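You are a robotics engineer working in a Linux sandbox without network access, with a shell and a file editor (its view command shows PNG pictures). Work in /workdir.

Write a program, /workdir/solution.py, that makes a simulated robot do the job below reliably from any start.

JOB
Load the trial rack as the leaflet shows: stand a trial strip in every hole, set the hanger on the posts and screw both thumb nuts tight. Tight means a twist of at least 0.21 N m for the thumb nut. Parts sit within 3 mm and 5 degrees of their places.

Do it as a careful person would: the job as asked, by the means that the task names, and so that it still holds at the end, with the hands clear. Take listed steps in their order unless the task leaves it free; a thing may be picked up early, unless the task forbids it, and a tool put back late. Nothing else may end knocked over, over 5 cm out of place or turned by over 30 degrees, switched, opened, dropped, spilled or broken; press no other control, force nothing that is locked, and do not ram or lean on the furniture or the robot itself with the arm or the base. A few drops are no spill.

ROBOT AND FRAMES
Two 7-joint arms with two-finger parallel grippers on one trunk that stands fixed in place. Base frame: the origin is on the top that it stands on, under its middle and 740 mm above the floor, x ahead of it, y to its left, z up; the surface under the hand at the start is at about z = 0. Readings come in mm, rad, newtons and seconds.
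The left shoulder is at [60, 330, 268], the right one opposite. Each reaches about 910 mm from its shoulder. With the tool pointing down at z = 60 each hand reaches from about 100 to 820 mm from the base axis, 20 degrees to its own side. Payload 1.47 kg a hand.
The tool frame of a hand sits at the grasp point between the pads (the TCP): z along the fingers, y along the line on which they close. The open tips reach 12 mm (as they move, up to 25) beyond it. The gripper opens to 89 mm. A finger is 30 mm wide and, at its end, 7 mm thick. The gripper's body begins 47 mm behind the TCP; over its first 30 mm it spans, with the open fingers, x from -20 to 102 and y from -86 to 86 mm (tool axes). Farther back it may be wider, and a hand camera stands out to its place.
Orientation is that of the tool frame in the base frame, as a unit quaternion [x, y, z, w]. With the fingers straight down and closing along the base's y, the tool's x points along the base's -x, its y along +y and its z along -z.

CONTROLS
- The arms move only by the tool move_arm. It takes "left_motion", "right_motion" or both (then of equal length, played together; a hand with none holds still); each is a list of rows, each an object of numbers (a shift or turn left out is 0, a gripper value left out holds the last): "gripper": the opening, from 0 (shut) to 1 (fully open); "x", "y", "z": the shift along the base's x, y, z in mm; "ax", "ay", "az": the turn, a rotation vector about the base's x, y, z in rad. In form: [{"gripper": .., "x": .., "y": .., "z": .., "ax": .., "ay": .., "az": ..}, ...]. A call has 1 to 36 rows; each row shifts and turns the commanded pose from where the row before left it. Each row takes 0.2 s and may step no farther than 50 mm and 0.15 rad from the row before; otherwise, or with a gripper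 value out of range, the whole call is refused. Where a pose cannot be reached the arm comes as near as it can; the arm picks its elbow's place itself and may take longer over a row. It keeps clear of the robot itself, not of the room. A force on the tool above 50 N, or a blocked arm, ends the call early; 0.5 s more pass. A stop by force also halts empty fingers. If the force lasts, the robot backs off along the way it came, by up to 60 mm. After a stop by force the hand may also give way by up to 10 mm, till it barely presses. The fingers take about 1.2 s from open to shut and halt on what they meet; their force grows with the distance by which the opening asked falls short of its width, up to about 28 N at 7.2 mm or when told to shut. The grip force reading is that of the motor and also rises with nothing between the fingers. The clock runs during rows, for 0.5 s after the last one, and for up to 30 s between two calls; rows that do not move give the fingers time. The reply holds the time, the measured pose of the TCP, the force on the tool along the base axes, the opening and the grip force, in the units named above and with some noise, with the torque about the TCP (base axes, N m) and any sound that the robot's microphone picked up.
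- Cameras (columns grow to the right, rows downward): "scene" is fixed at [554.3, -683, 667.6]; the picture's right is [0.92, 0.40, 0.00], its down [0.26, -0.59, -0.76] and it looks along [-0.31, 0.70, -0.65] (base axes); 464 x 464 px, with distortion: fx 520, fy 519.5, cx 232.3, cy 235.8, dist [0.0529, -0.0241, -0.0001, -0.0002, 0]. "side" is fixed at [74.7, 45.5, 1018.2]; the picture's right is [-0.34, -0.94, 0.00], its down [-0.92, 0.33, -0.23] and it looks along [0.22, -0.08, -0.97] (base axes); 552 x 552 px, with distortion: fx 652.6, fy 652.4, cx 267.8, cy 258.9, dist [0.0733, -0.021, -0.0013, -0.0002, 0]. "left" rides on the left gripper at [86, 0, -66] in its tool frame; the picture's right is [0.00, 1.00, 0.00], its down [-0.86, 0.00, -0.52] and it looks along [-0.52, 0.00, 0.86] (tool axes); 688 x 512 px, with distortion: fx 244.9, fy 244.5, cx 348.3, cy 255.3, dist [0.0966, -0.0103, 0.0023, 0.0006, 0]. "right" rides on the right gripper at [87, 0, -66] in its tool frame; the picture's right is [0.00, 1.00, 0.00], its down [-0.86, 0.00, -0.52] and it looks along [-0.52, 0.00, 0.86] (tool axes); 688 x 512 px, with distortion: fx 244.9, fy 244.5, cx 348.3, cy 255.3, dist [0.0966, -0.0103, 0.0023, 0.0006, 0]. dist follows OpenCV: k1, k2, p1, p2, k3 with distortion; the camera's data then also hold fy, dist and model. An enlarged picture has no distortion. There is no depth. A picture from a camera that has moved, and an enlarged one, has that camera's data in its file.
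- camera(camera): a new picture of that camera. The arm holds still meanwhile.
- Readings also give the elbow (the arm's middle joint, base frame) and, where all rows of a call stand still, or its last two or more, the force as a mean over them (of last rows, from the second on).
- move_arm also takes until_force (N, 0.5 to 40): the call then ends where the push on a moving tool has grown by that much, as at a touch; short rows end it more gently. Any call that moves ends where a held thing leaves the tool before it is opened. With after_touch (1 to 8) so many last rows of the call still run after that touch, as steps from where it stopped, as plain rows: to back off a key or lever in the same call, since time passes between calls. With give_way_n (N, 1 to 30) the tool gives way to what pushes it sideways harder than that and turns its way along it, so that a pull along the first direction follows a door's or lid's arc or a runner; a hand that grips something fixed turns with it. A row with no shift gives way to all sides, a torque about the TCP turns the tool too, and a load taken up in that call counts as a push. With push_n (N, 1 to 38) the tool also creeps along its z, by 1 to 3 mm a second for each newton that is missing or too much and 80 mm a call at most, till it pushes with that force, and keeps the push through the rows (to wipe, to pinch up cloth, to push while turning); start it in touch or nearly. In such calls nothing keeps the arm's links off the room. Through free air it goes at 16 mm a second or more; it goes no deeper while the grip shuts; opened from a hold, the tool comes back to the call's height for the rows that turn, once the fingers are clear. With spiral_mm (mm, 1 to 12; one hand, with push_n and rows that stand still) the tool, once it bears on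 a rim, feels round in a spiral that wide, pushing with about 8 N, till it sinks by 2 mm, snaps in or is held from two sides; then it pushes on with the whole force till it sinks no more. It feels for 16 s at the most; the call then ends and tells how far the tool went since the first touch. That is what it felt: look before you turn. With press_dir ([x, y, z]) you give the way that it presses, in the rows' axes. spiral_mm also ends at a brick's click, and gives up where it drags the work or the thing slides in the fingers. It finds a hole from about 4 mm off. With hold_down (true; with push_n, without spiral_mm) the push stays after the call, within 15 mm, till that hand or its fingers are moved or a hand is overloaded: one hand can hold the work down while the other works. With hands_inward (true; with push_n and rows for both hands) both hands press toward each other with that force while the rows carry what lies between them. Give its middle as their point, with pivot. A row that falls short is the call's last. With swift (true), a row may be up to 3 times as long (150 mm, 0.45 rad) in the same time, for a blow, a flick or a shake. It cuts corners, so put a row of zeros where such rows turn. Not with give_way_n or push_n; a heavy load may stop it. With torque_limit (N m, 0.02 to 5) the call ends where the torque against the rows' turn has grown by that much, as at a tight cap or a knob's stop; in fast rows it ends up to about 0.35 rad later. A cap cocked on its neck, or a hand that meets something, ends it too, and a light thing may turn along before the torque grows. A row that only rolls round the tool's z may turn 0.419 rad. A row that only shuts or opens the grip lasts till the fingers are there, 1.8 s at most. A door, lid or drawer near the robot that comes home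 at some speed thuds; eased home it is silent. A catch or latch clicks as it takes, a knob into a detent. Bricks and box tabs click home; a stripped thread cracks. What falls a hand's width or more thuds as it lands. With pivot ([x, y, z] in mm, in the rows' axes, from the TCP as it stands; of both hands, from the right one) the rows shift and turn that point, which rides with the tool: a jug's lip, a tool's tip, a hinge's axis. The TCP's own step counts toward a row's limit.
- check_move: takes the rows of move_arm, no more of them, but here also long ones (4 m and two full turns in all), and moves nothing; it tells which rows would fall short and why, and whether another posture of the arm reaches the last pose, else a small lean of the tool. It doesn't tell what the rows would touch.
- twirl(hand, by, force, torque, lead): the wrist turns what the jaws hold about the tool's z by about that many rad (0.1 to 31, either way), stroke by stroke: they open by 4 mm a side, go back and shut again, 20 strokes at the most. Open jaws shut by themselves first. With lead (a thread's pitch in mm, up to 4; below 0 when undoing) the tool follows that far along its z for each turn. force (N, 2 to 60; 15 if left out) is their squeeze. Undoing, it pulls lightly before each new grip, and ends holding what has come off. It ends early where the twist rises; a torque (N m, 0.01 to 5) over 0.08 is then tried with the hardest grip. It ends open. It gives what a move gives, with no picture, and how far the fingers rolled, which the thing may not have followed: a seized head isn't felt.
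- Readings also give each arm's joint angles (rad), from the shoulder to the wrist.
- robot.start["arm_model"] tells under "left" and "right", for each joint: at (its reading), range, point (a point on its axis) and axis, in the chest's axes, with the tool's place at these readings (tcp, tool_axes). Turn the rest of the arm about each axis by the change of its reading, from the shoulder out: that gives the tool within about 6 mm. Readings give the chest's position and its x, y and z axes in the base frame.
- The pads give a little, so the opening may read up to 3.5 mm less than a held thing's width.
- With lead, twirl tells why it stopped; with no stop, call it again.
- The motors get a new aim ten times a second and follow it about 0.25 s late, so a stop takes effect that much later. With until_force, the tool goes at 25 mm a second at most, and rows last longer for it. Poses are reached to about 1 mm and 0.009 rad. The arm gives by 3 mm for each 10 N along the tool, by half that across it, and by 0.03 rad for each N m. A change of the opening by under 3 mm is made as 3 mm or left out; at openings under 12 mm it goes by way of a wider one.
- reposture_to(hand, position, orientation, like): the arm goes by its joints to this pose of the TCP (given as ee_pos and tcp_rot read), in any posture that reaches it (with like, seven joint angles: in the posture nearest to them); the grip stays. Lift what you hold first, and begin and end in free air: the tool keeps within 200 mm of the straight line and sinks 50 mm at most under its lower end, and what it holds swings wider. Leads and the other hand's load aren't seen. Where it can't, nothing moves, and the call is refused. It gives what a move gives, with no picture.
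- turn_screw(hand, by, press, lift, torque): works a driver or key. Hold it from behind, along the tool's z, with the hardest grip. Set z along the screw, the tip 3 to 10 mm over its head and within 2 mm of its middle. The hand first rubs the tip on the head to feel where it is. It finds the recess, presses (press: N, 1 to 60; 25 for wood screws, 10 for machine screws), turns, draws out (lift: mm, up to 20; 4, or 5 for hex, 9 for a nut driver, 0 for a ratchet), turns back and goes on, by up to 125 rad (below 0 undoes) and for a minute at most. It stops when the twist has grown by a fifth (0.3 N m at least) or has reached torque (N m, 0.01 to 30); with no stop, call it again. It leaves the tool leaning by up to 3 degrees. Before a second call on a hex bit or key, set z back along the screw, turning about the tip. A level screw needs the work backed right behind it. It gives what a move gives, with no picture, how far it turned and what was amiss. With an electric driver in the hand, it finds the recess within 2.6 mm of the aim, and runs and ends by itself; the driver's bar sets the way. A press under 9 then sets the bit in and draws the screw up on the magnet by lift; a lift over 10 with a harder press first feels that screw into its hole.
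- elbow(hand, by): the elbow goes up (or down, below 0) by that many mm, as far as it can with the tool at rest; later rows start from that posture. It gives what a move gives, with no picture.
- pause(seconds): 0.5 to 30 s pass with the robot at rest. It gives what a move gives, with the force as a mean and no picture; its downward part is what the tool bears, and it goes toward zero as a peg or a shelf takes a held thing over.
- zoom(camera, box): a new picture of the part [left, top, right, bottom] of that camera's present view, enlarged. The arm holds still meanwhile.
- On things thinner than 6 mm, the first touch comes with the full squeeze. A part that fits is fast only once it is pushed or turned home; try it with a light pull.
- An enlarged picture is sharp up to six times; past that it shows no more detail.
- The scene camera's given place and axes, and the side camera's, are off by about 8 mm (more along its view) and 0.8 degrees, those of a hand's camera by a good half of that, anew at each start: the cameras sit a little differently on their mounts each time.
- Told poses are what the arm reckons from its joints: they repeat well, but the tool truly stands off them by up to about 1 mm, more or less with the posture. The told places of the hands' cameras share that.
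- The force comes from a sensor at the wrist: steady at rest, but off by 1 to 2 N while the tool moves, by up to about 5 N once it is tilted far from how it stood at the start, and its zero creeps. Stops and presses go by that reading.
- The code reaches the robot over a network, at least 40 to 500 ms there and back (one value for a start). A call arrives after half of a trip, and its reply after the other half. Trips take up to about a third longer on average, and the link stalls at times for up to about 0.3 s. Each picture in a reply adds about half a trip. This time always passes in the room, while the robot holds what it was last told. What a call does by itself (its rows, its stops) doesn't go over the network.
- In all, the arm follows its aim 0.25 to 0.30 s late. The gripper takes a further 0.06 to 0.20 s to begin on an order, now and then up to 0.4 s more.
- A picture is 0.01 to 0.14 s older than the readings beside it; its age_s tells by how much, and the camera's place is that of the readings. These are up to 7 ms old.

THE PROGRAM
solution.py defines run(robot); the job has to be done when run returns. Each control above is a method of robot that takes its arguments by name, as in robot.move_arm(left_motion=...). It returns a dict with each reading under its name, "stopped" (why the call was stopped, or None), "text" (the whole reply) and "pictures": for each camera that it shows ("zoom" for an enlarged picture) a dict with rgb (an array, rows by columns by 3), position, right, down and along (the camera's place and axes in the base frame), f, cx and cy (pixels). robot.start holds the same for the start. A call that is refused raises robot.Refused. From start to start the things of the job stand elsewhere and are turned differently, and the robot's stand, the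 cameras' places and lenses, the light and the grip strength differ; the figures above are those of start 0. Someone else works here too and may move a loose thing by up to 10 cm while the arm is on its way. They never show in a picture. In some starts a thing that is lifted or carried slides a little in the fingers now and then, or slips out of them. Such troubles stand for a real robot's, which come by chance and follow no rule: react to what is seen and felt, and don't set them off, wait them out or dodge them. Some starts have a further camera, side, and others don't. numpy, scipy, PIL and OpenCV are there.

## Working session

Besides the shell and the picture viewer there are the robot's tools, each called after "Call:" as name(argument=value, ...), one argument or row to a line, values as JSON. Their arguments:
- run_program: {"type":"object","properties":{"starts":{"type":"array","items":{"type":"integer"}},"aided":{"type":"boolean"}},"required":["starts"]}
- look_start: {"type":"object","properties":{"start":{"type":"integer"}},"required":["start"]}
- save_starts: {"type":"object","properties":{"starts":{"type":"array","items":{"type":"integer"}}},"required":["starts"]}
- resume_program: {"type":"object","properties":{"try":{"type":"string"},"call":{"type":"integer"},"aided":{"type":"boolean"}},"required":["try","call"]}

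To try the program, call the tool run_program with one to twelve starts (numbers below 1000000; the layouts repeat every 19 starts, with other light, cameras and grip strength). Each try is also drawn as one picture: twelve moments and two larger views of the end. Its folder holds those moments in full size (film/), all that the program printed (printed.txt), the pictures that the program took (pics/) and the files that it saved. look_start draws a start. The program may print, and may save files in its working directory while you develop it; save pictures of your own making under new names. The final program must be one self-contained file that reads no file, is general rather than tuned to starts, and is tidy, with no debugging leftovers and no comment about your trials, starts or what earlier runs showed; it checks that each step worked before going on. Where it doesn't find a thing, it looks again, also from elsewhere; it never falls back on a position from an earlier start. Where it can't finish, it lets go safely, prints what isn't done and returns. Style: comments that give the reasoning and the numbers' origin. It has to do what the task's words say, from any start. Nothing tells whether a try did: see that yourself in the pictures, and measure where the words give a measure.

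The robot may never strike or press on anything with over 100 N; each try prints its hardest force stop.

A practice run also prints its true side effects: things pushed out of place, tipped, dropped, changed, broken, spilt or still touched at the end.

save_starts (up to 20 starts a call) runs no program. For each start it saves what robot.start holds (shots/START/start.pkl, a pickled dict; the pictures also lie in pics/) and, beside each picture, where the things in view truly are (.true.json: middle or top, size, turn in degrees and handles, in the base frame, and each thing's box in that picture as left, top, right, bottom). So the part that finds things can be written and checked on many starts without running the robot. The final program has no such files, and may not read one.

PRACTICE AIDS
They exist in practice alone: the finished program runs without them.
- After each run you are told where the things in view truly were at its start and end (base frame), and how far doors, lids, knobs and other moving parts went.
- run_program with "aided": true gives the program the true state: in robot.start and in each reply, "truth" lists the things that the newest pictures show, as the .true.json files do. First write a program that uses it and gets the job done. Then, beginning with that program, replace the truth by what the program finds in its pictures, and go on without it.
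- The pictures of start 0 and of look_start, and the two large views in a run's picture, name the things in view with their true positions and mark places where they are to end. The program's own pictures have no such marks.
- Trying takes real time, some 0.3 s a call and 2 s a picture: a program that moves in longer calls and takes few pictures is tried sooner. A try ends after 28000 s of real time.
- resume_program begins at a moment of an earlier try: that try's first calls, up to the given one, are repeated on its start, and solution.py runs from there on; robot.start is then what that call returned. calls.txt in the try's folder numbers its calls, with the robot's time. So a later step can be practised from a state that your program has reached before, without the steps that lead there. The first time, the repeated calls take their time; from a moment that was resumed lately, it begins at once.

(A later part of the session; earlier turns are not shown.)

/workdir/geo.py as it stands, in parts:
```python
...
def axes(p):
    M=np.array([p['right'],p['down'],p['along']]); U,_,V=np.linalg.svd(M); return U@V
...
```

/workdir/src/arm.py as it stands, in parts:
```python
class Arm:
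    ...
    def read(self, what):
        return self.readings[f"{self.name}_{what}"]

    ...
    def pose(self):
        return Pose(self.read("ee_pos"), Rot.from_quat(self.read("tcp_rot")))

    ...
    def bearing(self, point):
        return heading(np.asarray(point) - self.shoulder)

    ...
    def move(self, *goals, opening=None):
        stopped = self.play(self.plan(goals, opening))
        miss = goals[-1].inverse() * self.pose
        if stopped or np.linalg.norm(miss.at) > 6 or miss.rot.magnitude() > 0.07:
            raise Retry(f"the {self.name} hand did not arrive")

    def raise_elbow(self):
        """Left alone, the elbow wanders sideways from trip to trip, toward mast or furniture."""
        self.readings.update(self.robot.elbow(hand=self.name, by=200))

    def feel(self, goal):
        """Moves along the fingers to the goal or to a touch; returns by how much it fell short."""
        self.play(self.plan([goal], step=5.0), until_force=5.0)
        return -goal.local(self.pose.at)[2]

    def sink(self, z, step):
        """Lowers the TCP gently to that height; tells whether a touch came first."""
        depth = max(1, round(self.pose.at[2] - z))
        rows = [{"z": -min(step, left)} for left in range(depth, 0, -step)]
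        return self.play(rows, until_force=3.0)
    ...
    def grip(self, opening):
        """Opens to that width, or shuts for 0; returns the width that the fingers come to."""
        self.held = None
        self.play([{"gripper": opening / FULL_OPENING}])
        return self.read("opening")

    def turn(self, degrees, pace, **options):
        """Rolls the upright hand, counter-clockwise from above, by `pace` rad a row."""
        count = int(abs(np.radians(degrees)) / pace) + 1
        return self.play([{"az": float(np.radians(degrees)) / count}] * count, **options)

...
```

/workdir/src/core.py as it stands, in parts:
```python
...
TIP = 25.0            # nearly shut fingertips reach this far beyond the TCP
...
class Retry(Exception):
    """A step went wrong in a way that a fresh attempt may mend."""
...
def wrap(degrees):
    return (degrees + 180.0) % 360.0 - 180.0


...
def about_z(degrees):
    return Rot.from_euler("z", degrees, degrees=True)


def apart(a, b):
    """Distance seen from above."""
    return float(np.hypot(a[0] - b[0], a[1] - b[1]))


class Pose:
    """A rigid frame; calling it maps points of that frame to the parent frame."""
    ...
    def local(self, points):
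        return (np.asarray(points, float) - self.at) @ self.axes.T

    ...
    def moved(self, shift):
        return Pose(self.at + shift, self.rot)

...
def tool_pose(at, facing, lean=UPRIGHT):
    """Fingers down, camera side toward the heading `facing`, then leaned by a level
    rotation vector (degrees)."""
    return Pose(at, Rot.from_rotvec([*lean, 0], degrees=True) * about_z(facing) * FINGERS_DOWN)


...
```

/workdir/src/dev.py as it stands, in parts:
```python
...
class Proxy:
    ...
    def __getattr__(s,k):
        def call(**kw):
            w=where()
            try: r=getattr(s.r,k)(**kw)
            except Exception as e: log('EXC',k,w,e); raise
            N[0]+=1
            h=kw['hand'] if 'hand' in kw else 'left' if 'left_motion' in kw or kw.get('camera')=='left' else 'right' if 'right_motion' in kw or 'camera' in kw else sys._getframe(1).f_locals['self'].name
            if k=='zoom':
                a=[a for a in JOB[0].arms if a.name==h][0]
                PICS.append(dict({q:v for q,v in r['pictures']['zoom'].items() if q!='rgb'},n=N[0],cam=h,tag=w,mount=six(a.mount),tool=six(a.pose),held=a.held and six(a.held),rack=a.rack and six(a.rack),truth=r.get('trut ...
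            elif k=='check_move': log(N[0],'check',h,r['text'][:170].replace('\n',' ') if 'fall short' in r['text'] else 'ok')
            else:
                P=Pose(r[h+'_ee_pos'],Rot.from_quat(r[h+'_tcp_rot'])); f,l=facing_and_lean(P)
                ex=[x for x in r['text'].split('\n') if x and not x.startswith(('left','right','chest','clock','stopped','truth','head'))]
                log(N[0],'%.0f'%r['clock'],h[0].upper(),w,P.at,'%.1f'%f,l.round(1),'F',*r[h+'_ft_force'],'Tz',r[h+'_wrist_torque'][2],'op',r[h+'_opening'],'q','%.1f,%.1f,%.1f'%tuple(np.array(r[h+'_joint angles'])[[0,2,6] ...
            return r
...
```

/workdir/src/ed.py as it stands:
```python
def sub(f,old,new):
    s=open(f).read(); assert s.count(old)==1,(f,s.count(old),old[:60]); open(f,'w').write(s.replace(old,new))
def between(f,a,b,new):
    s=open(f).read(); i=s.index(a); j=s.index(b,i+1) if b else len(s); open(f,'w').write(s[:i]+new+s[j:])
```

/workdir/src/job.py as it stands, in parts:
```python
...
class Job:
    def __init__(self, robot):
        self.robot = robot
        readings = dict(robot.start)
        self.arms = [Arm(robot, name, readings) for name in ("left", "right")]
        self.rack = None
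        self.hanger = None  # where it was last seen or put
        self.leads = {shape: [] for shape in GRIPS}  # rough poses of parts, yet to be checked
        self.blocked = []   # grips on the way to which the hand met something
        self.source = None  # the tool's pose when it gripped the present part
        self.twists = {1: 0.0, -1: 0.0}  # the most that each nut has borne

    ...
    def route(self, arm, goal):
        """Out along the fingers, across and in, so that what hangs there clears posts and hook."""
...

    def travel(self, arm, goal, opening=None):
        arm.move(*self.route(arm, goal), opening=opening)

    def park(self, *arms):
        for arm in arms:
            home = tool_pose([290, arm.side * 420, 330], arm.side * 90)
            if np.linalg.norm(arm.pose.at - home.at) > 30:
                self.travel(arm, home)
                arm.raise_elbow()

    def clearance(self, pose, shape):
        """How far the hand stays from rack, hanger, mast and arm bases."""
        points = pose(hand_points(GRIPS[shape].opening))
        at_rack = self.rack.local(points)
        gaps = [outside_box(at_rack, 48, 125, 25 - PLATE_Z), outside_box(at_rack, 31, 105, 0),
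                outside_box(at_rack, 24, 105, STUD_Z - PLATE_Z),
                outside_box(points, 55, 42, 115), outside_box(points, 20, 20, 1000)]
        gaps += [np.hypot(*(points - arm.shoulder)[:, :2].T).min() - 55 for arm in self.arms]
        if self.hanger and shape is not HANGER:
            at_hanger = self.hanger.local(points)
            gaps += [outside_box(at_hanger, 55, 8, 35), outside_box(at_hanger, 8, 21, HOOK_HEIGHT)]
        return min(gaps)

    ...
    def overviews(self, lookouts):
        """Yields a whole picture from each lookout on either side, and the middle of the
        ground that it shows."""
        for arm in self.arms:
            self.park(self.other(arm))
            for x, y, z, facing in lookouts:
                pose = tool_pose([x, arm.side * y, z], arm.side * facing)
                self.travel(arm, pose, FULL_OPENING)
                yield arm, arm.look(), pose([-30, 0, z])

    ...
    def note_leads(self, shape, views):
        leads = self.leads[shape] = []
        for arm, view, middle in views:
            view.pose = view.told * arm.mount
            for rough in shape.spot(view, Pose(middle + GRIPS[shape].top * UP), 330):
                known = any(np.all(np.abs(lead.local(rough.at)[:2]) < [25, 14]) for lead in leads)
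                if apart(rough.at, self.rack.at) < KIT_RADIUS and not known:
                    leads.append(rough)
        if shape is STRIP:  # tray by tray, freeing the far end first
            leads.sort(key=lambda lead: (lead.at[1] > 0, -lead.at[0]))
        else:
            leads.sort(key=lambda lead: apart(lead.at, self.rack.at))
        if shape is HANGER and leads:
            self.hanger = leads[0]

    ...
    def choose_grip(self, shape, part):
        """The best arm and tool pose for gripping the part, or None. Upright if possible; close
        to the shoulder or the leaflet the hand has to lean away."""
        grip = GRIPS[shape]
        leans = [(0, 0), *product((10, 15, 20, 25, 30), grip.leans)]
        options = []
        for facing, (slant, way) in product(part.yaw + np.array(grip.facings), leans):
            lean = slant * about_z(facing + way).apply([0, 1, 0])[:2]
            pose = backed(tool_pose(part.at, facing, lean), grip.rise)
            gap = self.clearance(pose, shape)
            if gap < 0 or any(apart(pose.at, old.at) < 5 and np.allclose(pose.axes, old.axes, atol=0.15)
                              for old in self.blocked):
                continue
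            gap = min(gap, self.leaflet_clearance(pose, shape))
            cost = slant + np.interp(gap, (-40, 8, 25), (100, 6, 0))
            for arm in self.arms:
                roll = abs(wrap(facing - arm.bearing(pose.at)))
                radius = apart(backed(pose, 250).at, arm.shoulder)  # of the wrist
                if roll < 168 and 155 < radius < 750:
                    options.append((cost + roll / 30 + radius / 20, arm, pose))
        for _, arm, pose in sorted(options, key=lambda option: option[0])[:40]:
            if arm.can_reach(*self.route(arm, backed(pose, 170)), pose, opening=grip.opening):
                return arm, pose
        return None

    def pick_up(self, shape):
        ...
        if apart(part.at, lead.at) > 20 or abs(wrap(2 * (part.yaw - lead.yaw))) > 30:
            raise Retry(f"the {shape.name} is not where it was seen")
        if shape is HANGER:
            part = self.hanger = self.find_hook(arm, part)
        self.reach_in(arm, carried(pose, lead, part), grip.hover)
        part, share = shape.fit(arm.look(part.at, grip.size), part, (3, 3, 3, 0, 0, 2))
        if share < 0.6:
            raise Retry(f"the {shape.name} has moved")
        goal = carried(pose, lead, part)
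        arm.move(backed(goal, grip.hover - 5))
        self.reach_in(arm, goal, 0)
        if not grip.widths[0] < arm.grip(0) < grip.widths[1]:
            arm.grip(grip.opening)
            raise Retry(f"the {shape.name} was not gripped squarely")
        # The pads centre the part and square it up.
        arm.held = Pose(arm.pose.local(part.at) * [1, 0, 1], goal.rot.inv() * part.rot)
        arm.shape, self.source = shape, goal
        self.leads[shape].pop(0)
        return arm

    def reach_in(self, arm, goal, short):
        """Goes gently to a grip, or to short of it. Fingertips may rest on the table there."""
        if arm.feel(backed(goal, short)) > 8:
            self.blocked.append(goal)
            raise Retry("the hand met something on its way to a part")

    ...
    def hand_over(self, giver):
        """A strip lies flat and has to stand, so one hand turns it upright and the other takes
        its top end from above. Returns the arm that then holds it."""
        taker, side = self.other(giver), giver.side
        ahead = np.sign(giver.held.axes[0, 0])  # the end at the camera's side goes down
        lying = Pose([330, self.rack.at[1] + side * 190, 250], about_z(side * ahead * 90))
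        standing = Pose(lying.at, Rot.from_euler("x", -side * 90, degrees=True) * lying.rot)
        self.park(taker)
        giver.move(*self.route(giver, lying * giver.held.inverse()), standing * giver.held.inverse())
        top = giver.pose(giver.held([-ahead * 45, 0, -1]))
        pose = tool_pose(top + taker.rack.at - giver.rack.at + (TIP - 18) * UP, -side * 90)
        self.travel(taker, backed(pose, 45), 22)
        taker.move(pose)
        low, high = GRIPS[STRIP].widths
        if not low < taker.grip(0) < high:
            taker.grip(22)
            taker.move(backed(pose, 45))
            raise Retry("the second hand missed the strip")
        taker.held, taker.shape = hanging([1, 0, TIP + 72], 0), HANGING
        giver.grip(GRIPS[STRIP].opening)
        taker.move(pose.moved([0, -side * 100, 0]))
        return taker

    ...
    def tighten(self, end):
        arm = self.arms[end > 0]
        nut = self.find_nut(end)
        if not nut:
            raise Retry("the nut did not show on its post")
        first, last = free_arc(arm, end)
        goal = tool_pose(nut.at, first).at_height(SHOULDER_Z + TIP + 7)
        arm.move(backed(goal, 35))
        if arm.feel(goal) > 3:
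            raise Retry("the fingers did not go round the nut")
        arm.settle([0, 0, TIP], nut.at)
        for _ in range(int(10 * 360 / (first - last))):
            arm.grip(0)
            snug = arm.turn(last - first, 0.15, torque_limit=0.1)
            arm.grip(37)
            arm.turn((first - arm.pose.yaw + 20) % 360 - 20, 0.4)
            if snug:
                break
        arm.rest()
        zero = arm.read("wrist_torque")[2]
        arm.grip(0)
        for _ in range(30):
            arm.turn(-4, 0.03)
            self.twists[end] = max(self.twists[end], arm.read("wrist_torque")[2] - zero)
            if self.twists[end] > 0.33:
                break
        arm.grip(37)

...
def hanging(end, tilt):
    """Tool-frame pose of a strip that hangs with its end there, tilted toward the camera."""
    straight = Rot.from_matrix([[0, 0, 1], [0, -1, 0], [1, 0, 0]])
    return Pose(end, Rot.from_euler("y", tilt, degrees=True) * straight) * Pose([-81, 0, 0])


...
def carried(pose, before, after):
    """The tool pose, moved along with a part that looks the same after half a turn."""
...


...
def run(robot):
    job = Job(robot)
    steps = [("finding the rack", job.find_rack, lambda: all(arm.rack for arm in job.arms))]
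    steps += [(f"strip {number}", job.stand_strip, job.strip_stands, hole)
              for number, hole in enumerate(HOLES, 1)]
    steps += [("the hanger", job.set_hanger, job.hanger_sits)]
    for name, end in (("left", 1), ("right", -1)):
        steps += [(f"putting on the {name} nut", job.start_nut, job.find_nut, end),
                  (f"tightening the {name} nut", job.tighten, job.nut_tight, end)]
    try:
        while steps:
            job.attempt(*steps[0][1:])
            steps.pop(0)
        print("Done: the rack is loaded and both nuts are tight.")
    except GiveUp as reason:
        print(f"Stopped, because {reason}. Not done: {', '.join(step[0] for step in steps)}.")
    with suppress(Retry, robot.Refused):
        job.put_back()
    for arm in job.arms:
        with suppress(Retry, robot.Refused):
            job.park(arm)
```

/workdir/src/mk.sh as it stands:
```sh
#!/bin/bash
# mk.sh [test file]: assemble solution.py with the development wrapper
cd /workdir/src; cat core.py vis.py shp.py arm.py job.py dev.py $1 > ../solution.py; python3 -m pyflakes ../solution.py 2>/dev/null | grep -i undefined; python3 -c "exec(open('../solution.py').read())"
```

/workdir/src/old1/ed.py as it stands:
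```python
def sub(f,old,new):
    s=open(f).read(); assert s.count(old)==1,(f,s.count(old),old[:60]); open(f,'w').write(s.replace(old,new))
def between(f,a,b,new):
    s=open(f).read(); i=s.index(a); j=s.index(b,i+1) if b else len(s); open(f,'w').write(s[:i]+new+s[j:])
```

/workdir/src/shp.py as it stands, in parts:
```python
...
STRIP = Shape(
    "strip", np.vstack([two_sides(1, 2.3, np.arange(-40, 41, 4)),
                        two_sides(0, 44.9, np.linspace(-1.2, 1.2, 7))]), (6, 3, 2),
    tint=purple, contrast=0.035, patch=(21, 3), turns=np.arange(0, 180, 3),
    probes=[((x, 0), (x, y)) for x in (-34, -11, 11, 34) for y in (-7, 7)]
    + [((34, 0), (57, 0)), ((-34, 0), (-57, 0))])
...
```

```bash
cd /workdir/src; python3 - <<'E'
from ed import *
between('arm.py','    def raise_elbow','    def feel','''    def raise_elbow(self):
        """Rolling the hand swings the elbow sideways, toward mast or furniture."""
        across = about_z(self.bearing(self.pose.at)).apply([0, 1, 0])
        if abs(np.dot(self.read("elbow") - self.shoulder, across)) > 100:
            self.readings.update(self.robot.elbow(hand=self.name, by=200))

    def straighten(self):
        """Takes the posture with the elbow on top, which suits the parking place."""
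        self.readings.update(self.robot.reposture_to(
            hand=self.name, position=self.read("ee_pos"), orientation=self.read("tcp_rot"),
            like=[0, -0.8, 0, 2.4, 0, 1.5, 1.4]))

''')
between('job.py','    def travel','    def clearance','''    def travel(self, arm, goal, opening=None):
        arm.move(*self.route(arm, goal), opening=opening)
        arm.raise_elbow()

    def park(self, *arms):
        for arm in arms:
            home = tool_pose([290, arm.side * 420, 330], arm.side * 90)
            if np.linalg.norm(arm.pose.at - home.at) > 30:
                self.travel(arm, home)
                arm.straighten()

''')
sub('job.py','''                if roll < 168 and 155 < radius < 750:
                    options.append((cost + roll / 30 + radius / 20, arm, pose))
''','''                if roll < 168 and 155 < radius < 750:
                    effort = (roll + abs(wrap(facing - arm.side * 90))) / 60
                    effort += np.interp(radius, (155, 200, 750), (55, 10, 37))
                    options.append((cost + effort, arm, pose))
''')
sub('job.py','Pose([330, self.rack.at[1] + side * 190, 250]','Pose([330, side * 190, 250]')
sub('job.py','''        taker.move(pose)
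''','''        short = taker.feel(pose)
''')
sub('job.py','hanging([1, 0, TIP + 72], 0)','hanging([1, 0, TIP + 72 + short], 0)')
sub('job.py','''                for arm in self.arms:
                    arm.raise_elbow()
''','''                self.retire()
''')
sub('job.py','''    def clearance(self''','''    def retire(self):
        """Parks what can be parked, the higher hand first."""
        for arm in sorted(self.arms, key=lambda arm: -arm.pose.at[2]):
            with suppress(Retry, self.robot.Refused):
                self.park(arm)

    def clearance(self''')
sub('job.py','''    for arm in job.arms:
        with suppress(Retry, robot.Refused):
            job.park(arm)
''','''    job.retire()
''')
sub('job.py','''        goal = carried(pose, lead, part)
''','''        goal = carried(pose, lead, part)
        if shape is STRIP:
            goal = goal.moved(self.toward_row(part))
''')
sub('job.py','''    def reach_in(''','''    def toward_row(self, strip):
        """A tray's rails are 46 mm apart and a finger is 30 wide, so a strip that lies off centre
        is gripped nearer to the middle of its row."""
        offsets = self.rack.local(self.strips_seen)[:, 1] - self.rack.local(strip.at)[1]
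        offset = np.median([0, *offsets[np.abs(offsets) < 14]])
        return 0.7 * offset * np.dot(self.rack.axes[1], strip.axes[0]) * strip.axes[0]

    def reach_in(''')
sub('job.py','''        if shape is STRIP:  # tray by tray, freeing the far end first
''','''        if shape is STRIP:  # tray by tray, freeing the far end first
            self.strips_seen += [lead.at for lead in leads]
''')
sub('job.py','''        self.blocked = []''','''        self.strips_seen = []
        self.blocked = []''')
sub('job.py','''            arm.grip(grip.opening)
            raise Retry(f"the {shape.name} was not''','''            arm.grip(grip.opening)
            self.blocked.append(goal)
            raise Retry(f"the {shape.name} was not''')
sub('job.py','''        for _ in range(30):
            arm.turn(-4, 0.03)
            self.twists[end] = max(self.twists[end], arm.read("wrist_torque")[2] - zero)
            if self.twists[end] > 0.33:
                break
''','''        for step in range(30):
            arm.turn(-4, 0.03)
            twist = arm.read("wrist_torque")[2] - zero
            self.twists[end] = max(self.twists[end], twist)
            if twist > 0.33 or (step > 8 and twist < 0.08):
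                break
''')
sub('dev.py',"r['stopped'][:70]","r['stopped'][:(70 if 'force on the tool changed' in r['stopped'] else 300)]")
E
./mk.sh; python3 g1.py
```

```text
0 | h(124,-46) r f-13 l0 g23/99 | n(217,-35) r f-80 l0 g27/99 | n(572,-225) r f-80 l10 g90/7
1 | s(198,214) l f89 l10 g47/99 | s(220,-259) r f-90 l10 g62/99 | h(169,-38) r f-178 l0 g30/99 | n(148,144) l f0 l0 g29/99 | n(109,-233) r f59 l20 g21/99
2 | s(201,216) l f92 l10 g45/99 | s(205,-261) r f-98 l10 g50/99 | h(204,-51) r f176 l0 g32/99 | n(234,103) l f160 l15 g6/99 | n(112,-82) r f20 l0 g11/99
3 | h(188,-34) r f-50 l0 g46/99 | n(474,5) l f0 l0 g25/13 | n(194,128) l f40 l0 g36/99
4 | h(201,-9) r f-147 l0 g33/99 | n(442,142) l f-19 l0 g1/11 | n(90,-157) r f20 l10 g33/99
5 | s(198,214) l f89 l10 g47/99 | s(210,-261) r f-89 l10 g52/99 | h(199,-34) r f-176 l0 g30/99 | n(107,-183) r f80 l10 g41/99 | n(96,95) l f0 l0 g8/99
6 | h(230,-100) r f-179 l0 g43/99 | n(259,41) r f119 l0 g9/99 | n(159,-91) r f0 l0 g34/99
7 | h(251,37) l f-179 l0 g39/99 | n(196,195) l f0 l0 g29/99 | n(489,-77) r f0 l0 g40/13
8 | h(235,29) l f-178 l0 g43/99 | n(209,193) l f0 l0 g27/99 | n(437,85) l f0 l10 g6/-8
9 | h(113,-135) r f-72 l0 g42/99 | n(599,234) l f99 l15 g99/8 | n(460,-119) r f0 l0 g11/13
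10 | h(205,54) l f154 l0 g35/99 | n(377,428) l f20 l0 g99/48 | n(462,87) l f0 l0 g13/13
11 | s(198,214) l f89 l10 g47/99 | s(215,-258) r f-92 l10 g59/99 | h(158,11) l f177 l0 g21/99 | n(129,209) l f-40 l15 g29/99 | n(40,-147) r f40 l10 g23/99
12 | h(134,-104) r f-73 l0 g35/99 | n(221,145) l f40 l0 g27/99 | n(411,-284) r f-40 l0 g99/25
13 | s(215,-358) r f-92 l10 g46/99 | h(131,-179) l f-5 l0 g32/99 | n(169,10) l f40 l0 g27/99 | n(392,-218) r f-59 l0 g0/9
14 | h(249,63) l f177 l0 g39/99 | n(183,269) l f0 l15 g31/99 | n(140,49) l f59 l0 g24/99
15 | s(215,-308) r f-92 l10 g44/99 | h(171,-41) r f-173 l0 g30/99 | n(363,303) l f0 l0 g99/25 | n(69,-163) r f40 l10 g39/99
16 | s(170,-359) r f-91 l20 g11/99 | s(199,-358) r f-92 l15 g35/99 | s(238,-355) r f-83 l10 g54/82 | h(140,-55) r f0 l0 g15/99 | n(69,-217) r f80 l20 g25/99 | n(377,-177) r f0 l0 g28/13
17 | s(215,-308) r f-92 l10 g44/99 | h(176,-61) r f179 l0 g30/99 | n(407,34) l f59 l0 g12/9 | n(68,-180) r f40 l15 g44/99
18 | s(198,214) l f89 l10 g47/99 | s(210,-259) r f-95 l10 g55/99 | h(183,-39) r f158 l0 g30/99 | n(428,-4) r f0 l0 g29/13 | n(94,112) l f0 l0 g21/99
```

```bash
cd /workdir/src; python3 - <<'E'
from ed import *
sub('job.py','apart(pose.at, old.at) < 5 ','apart(pose.at, old.at) < 10 ')
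E
./mk.sh
```

```text
(no output)
```

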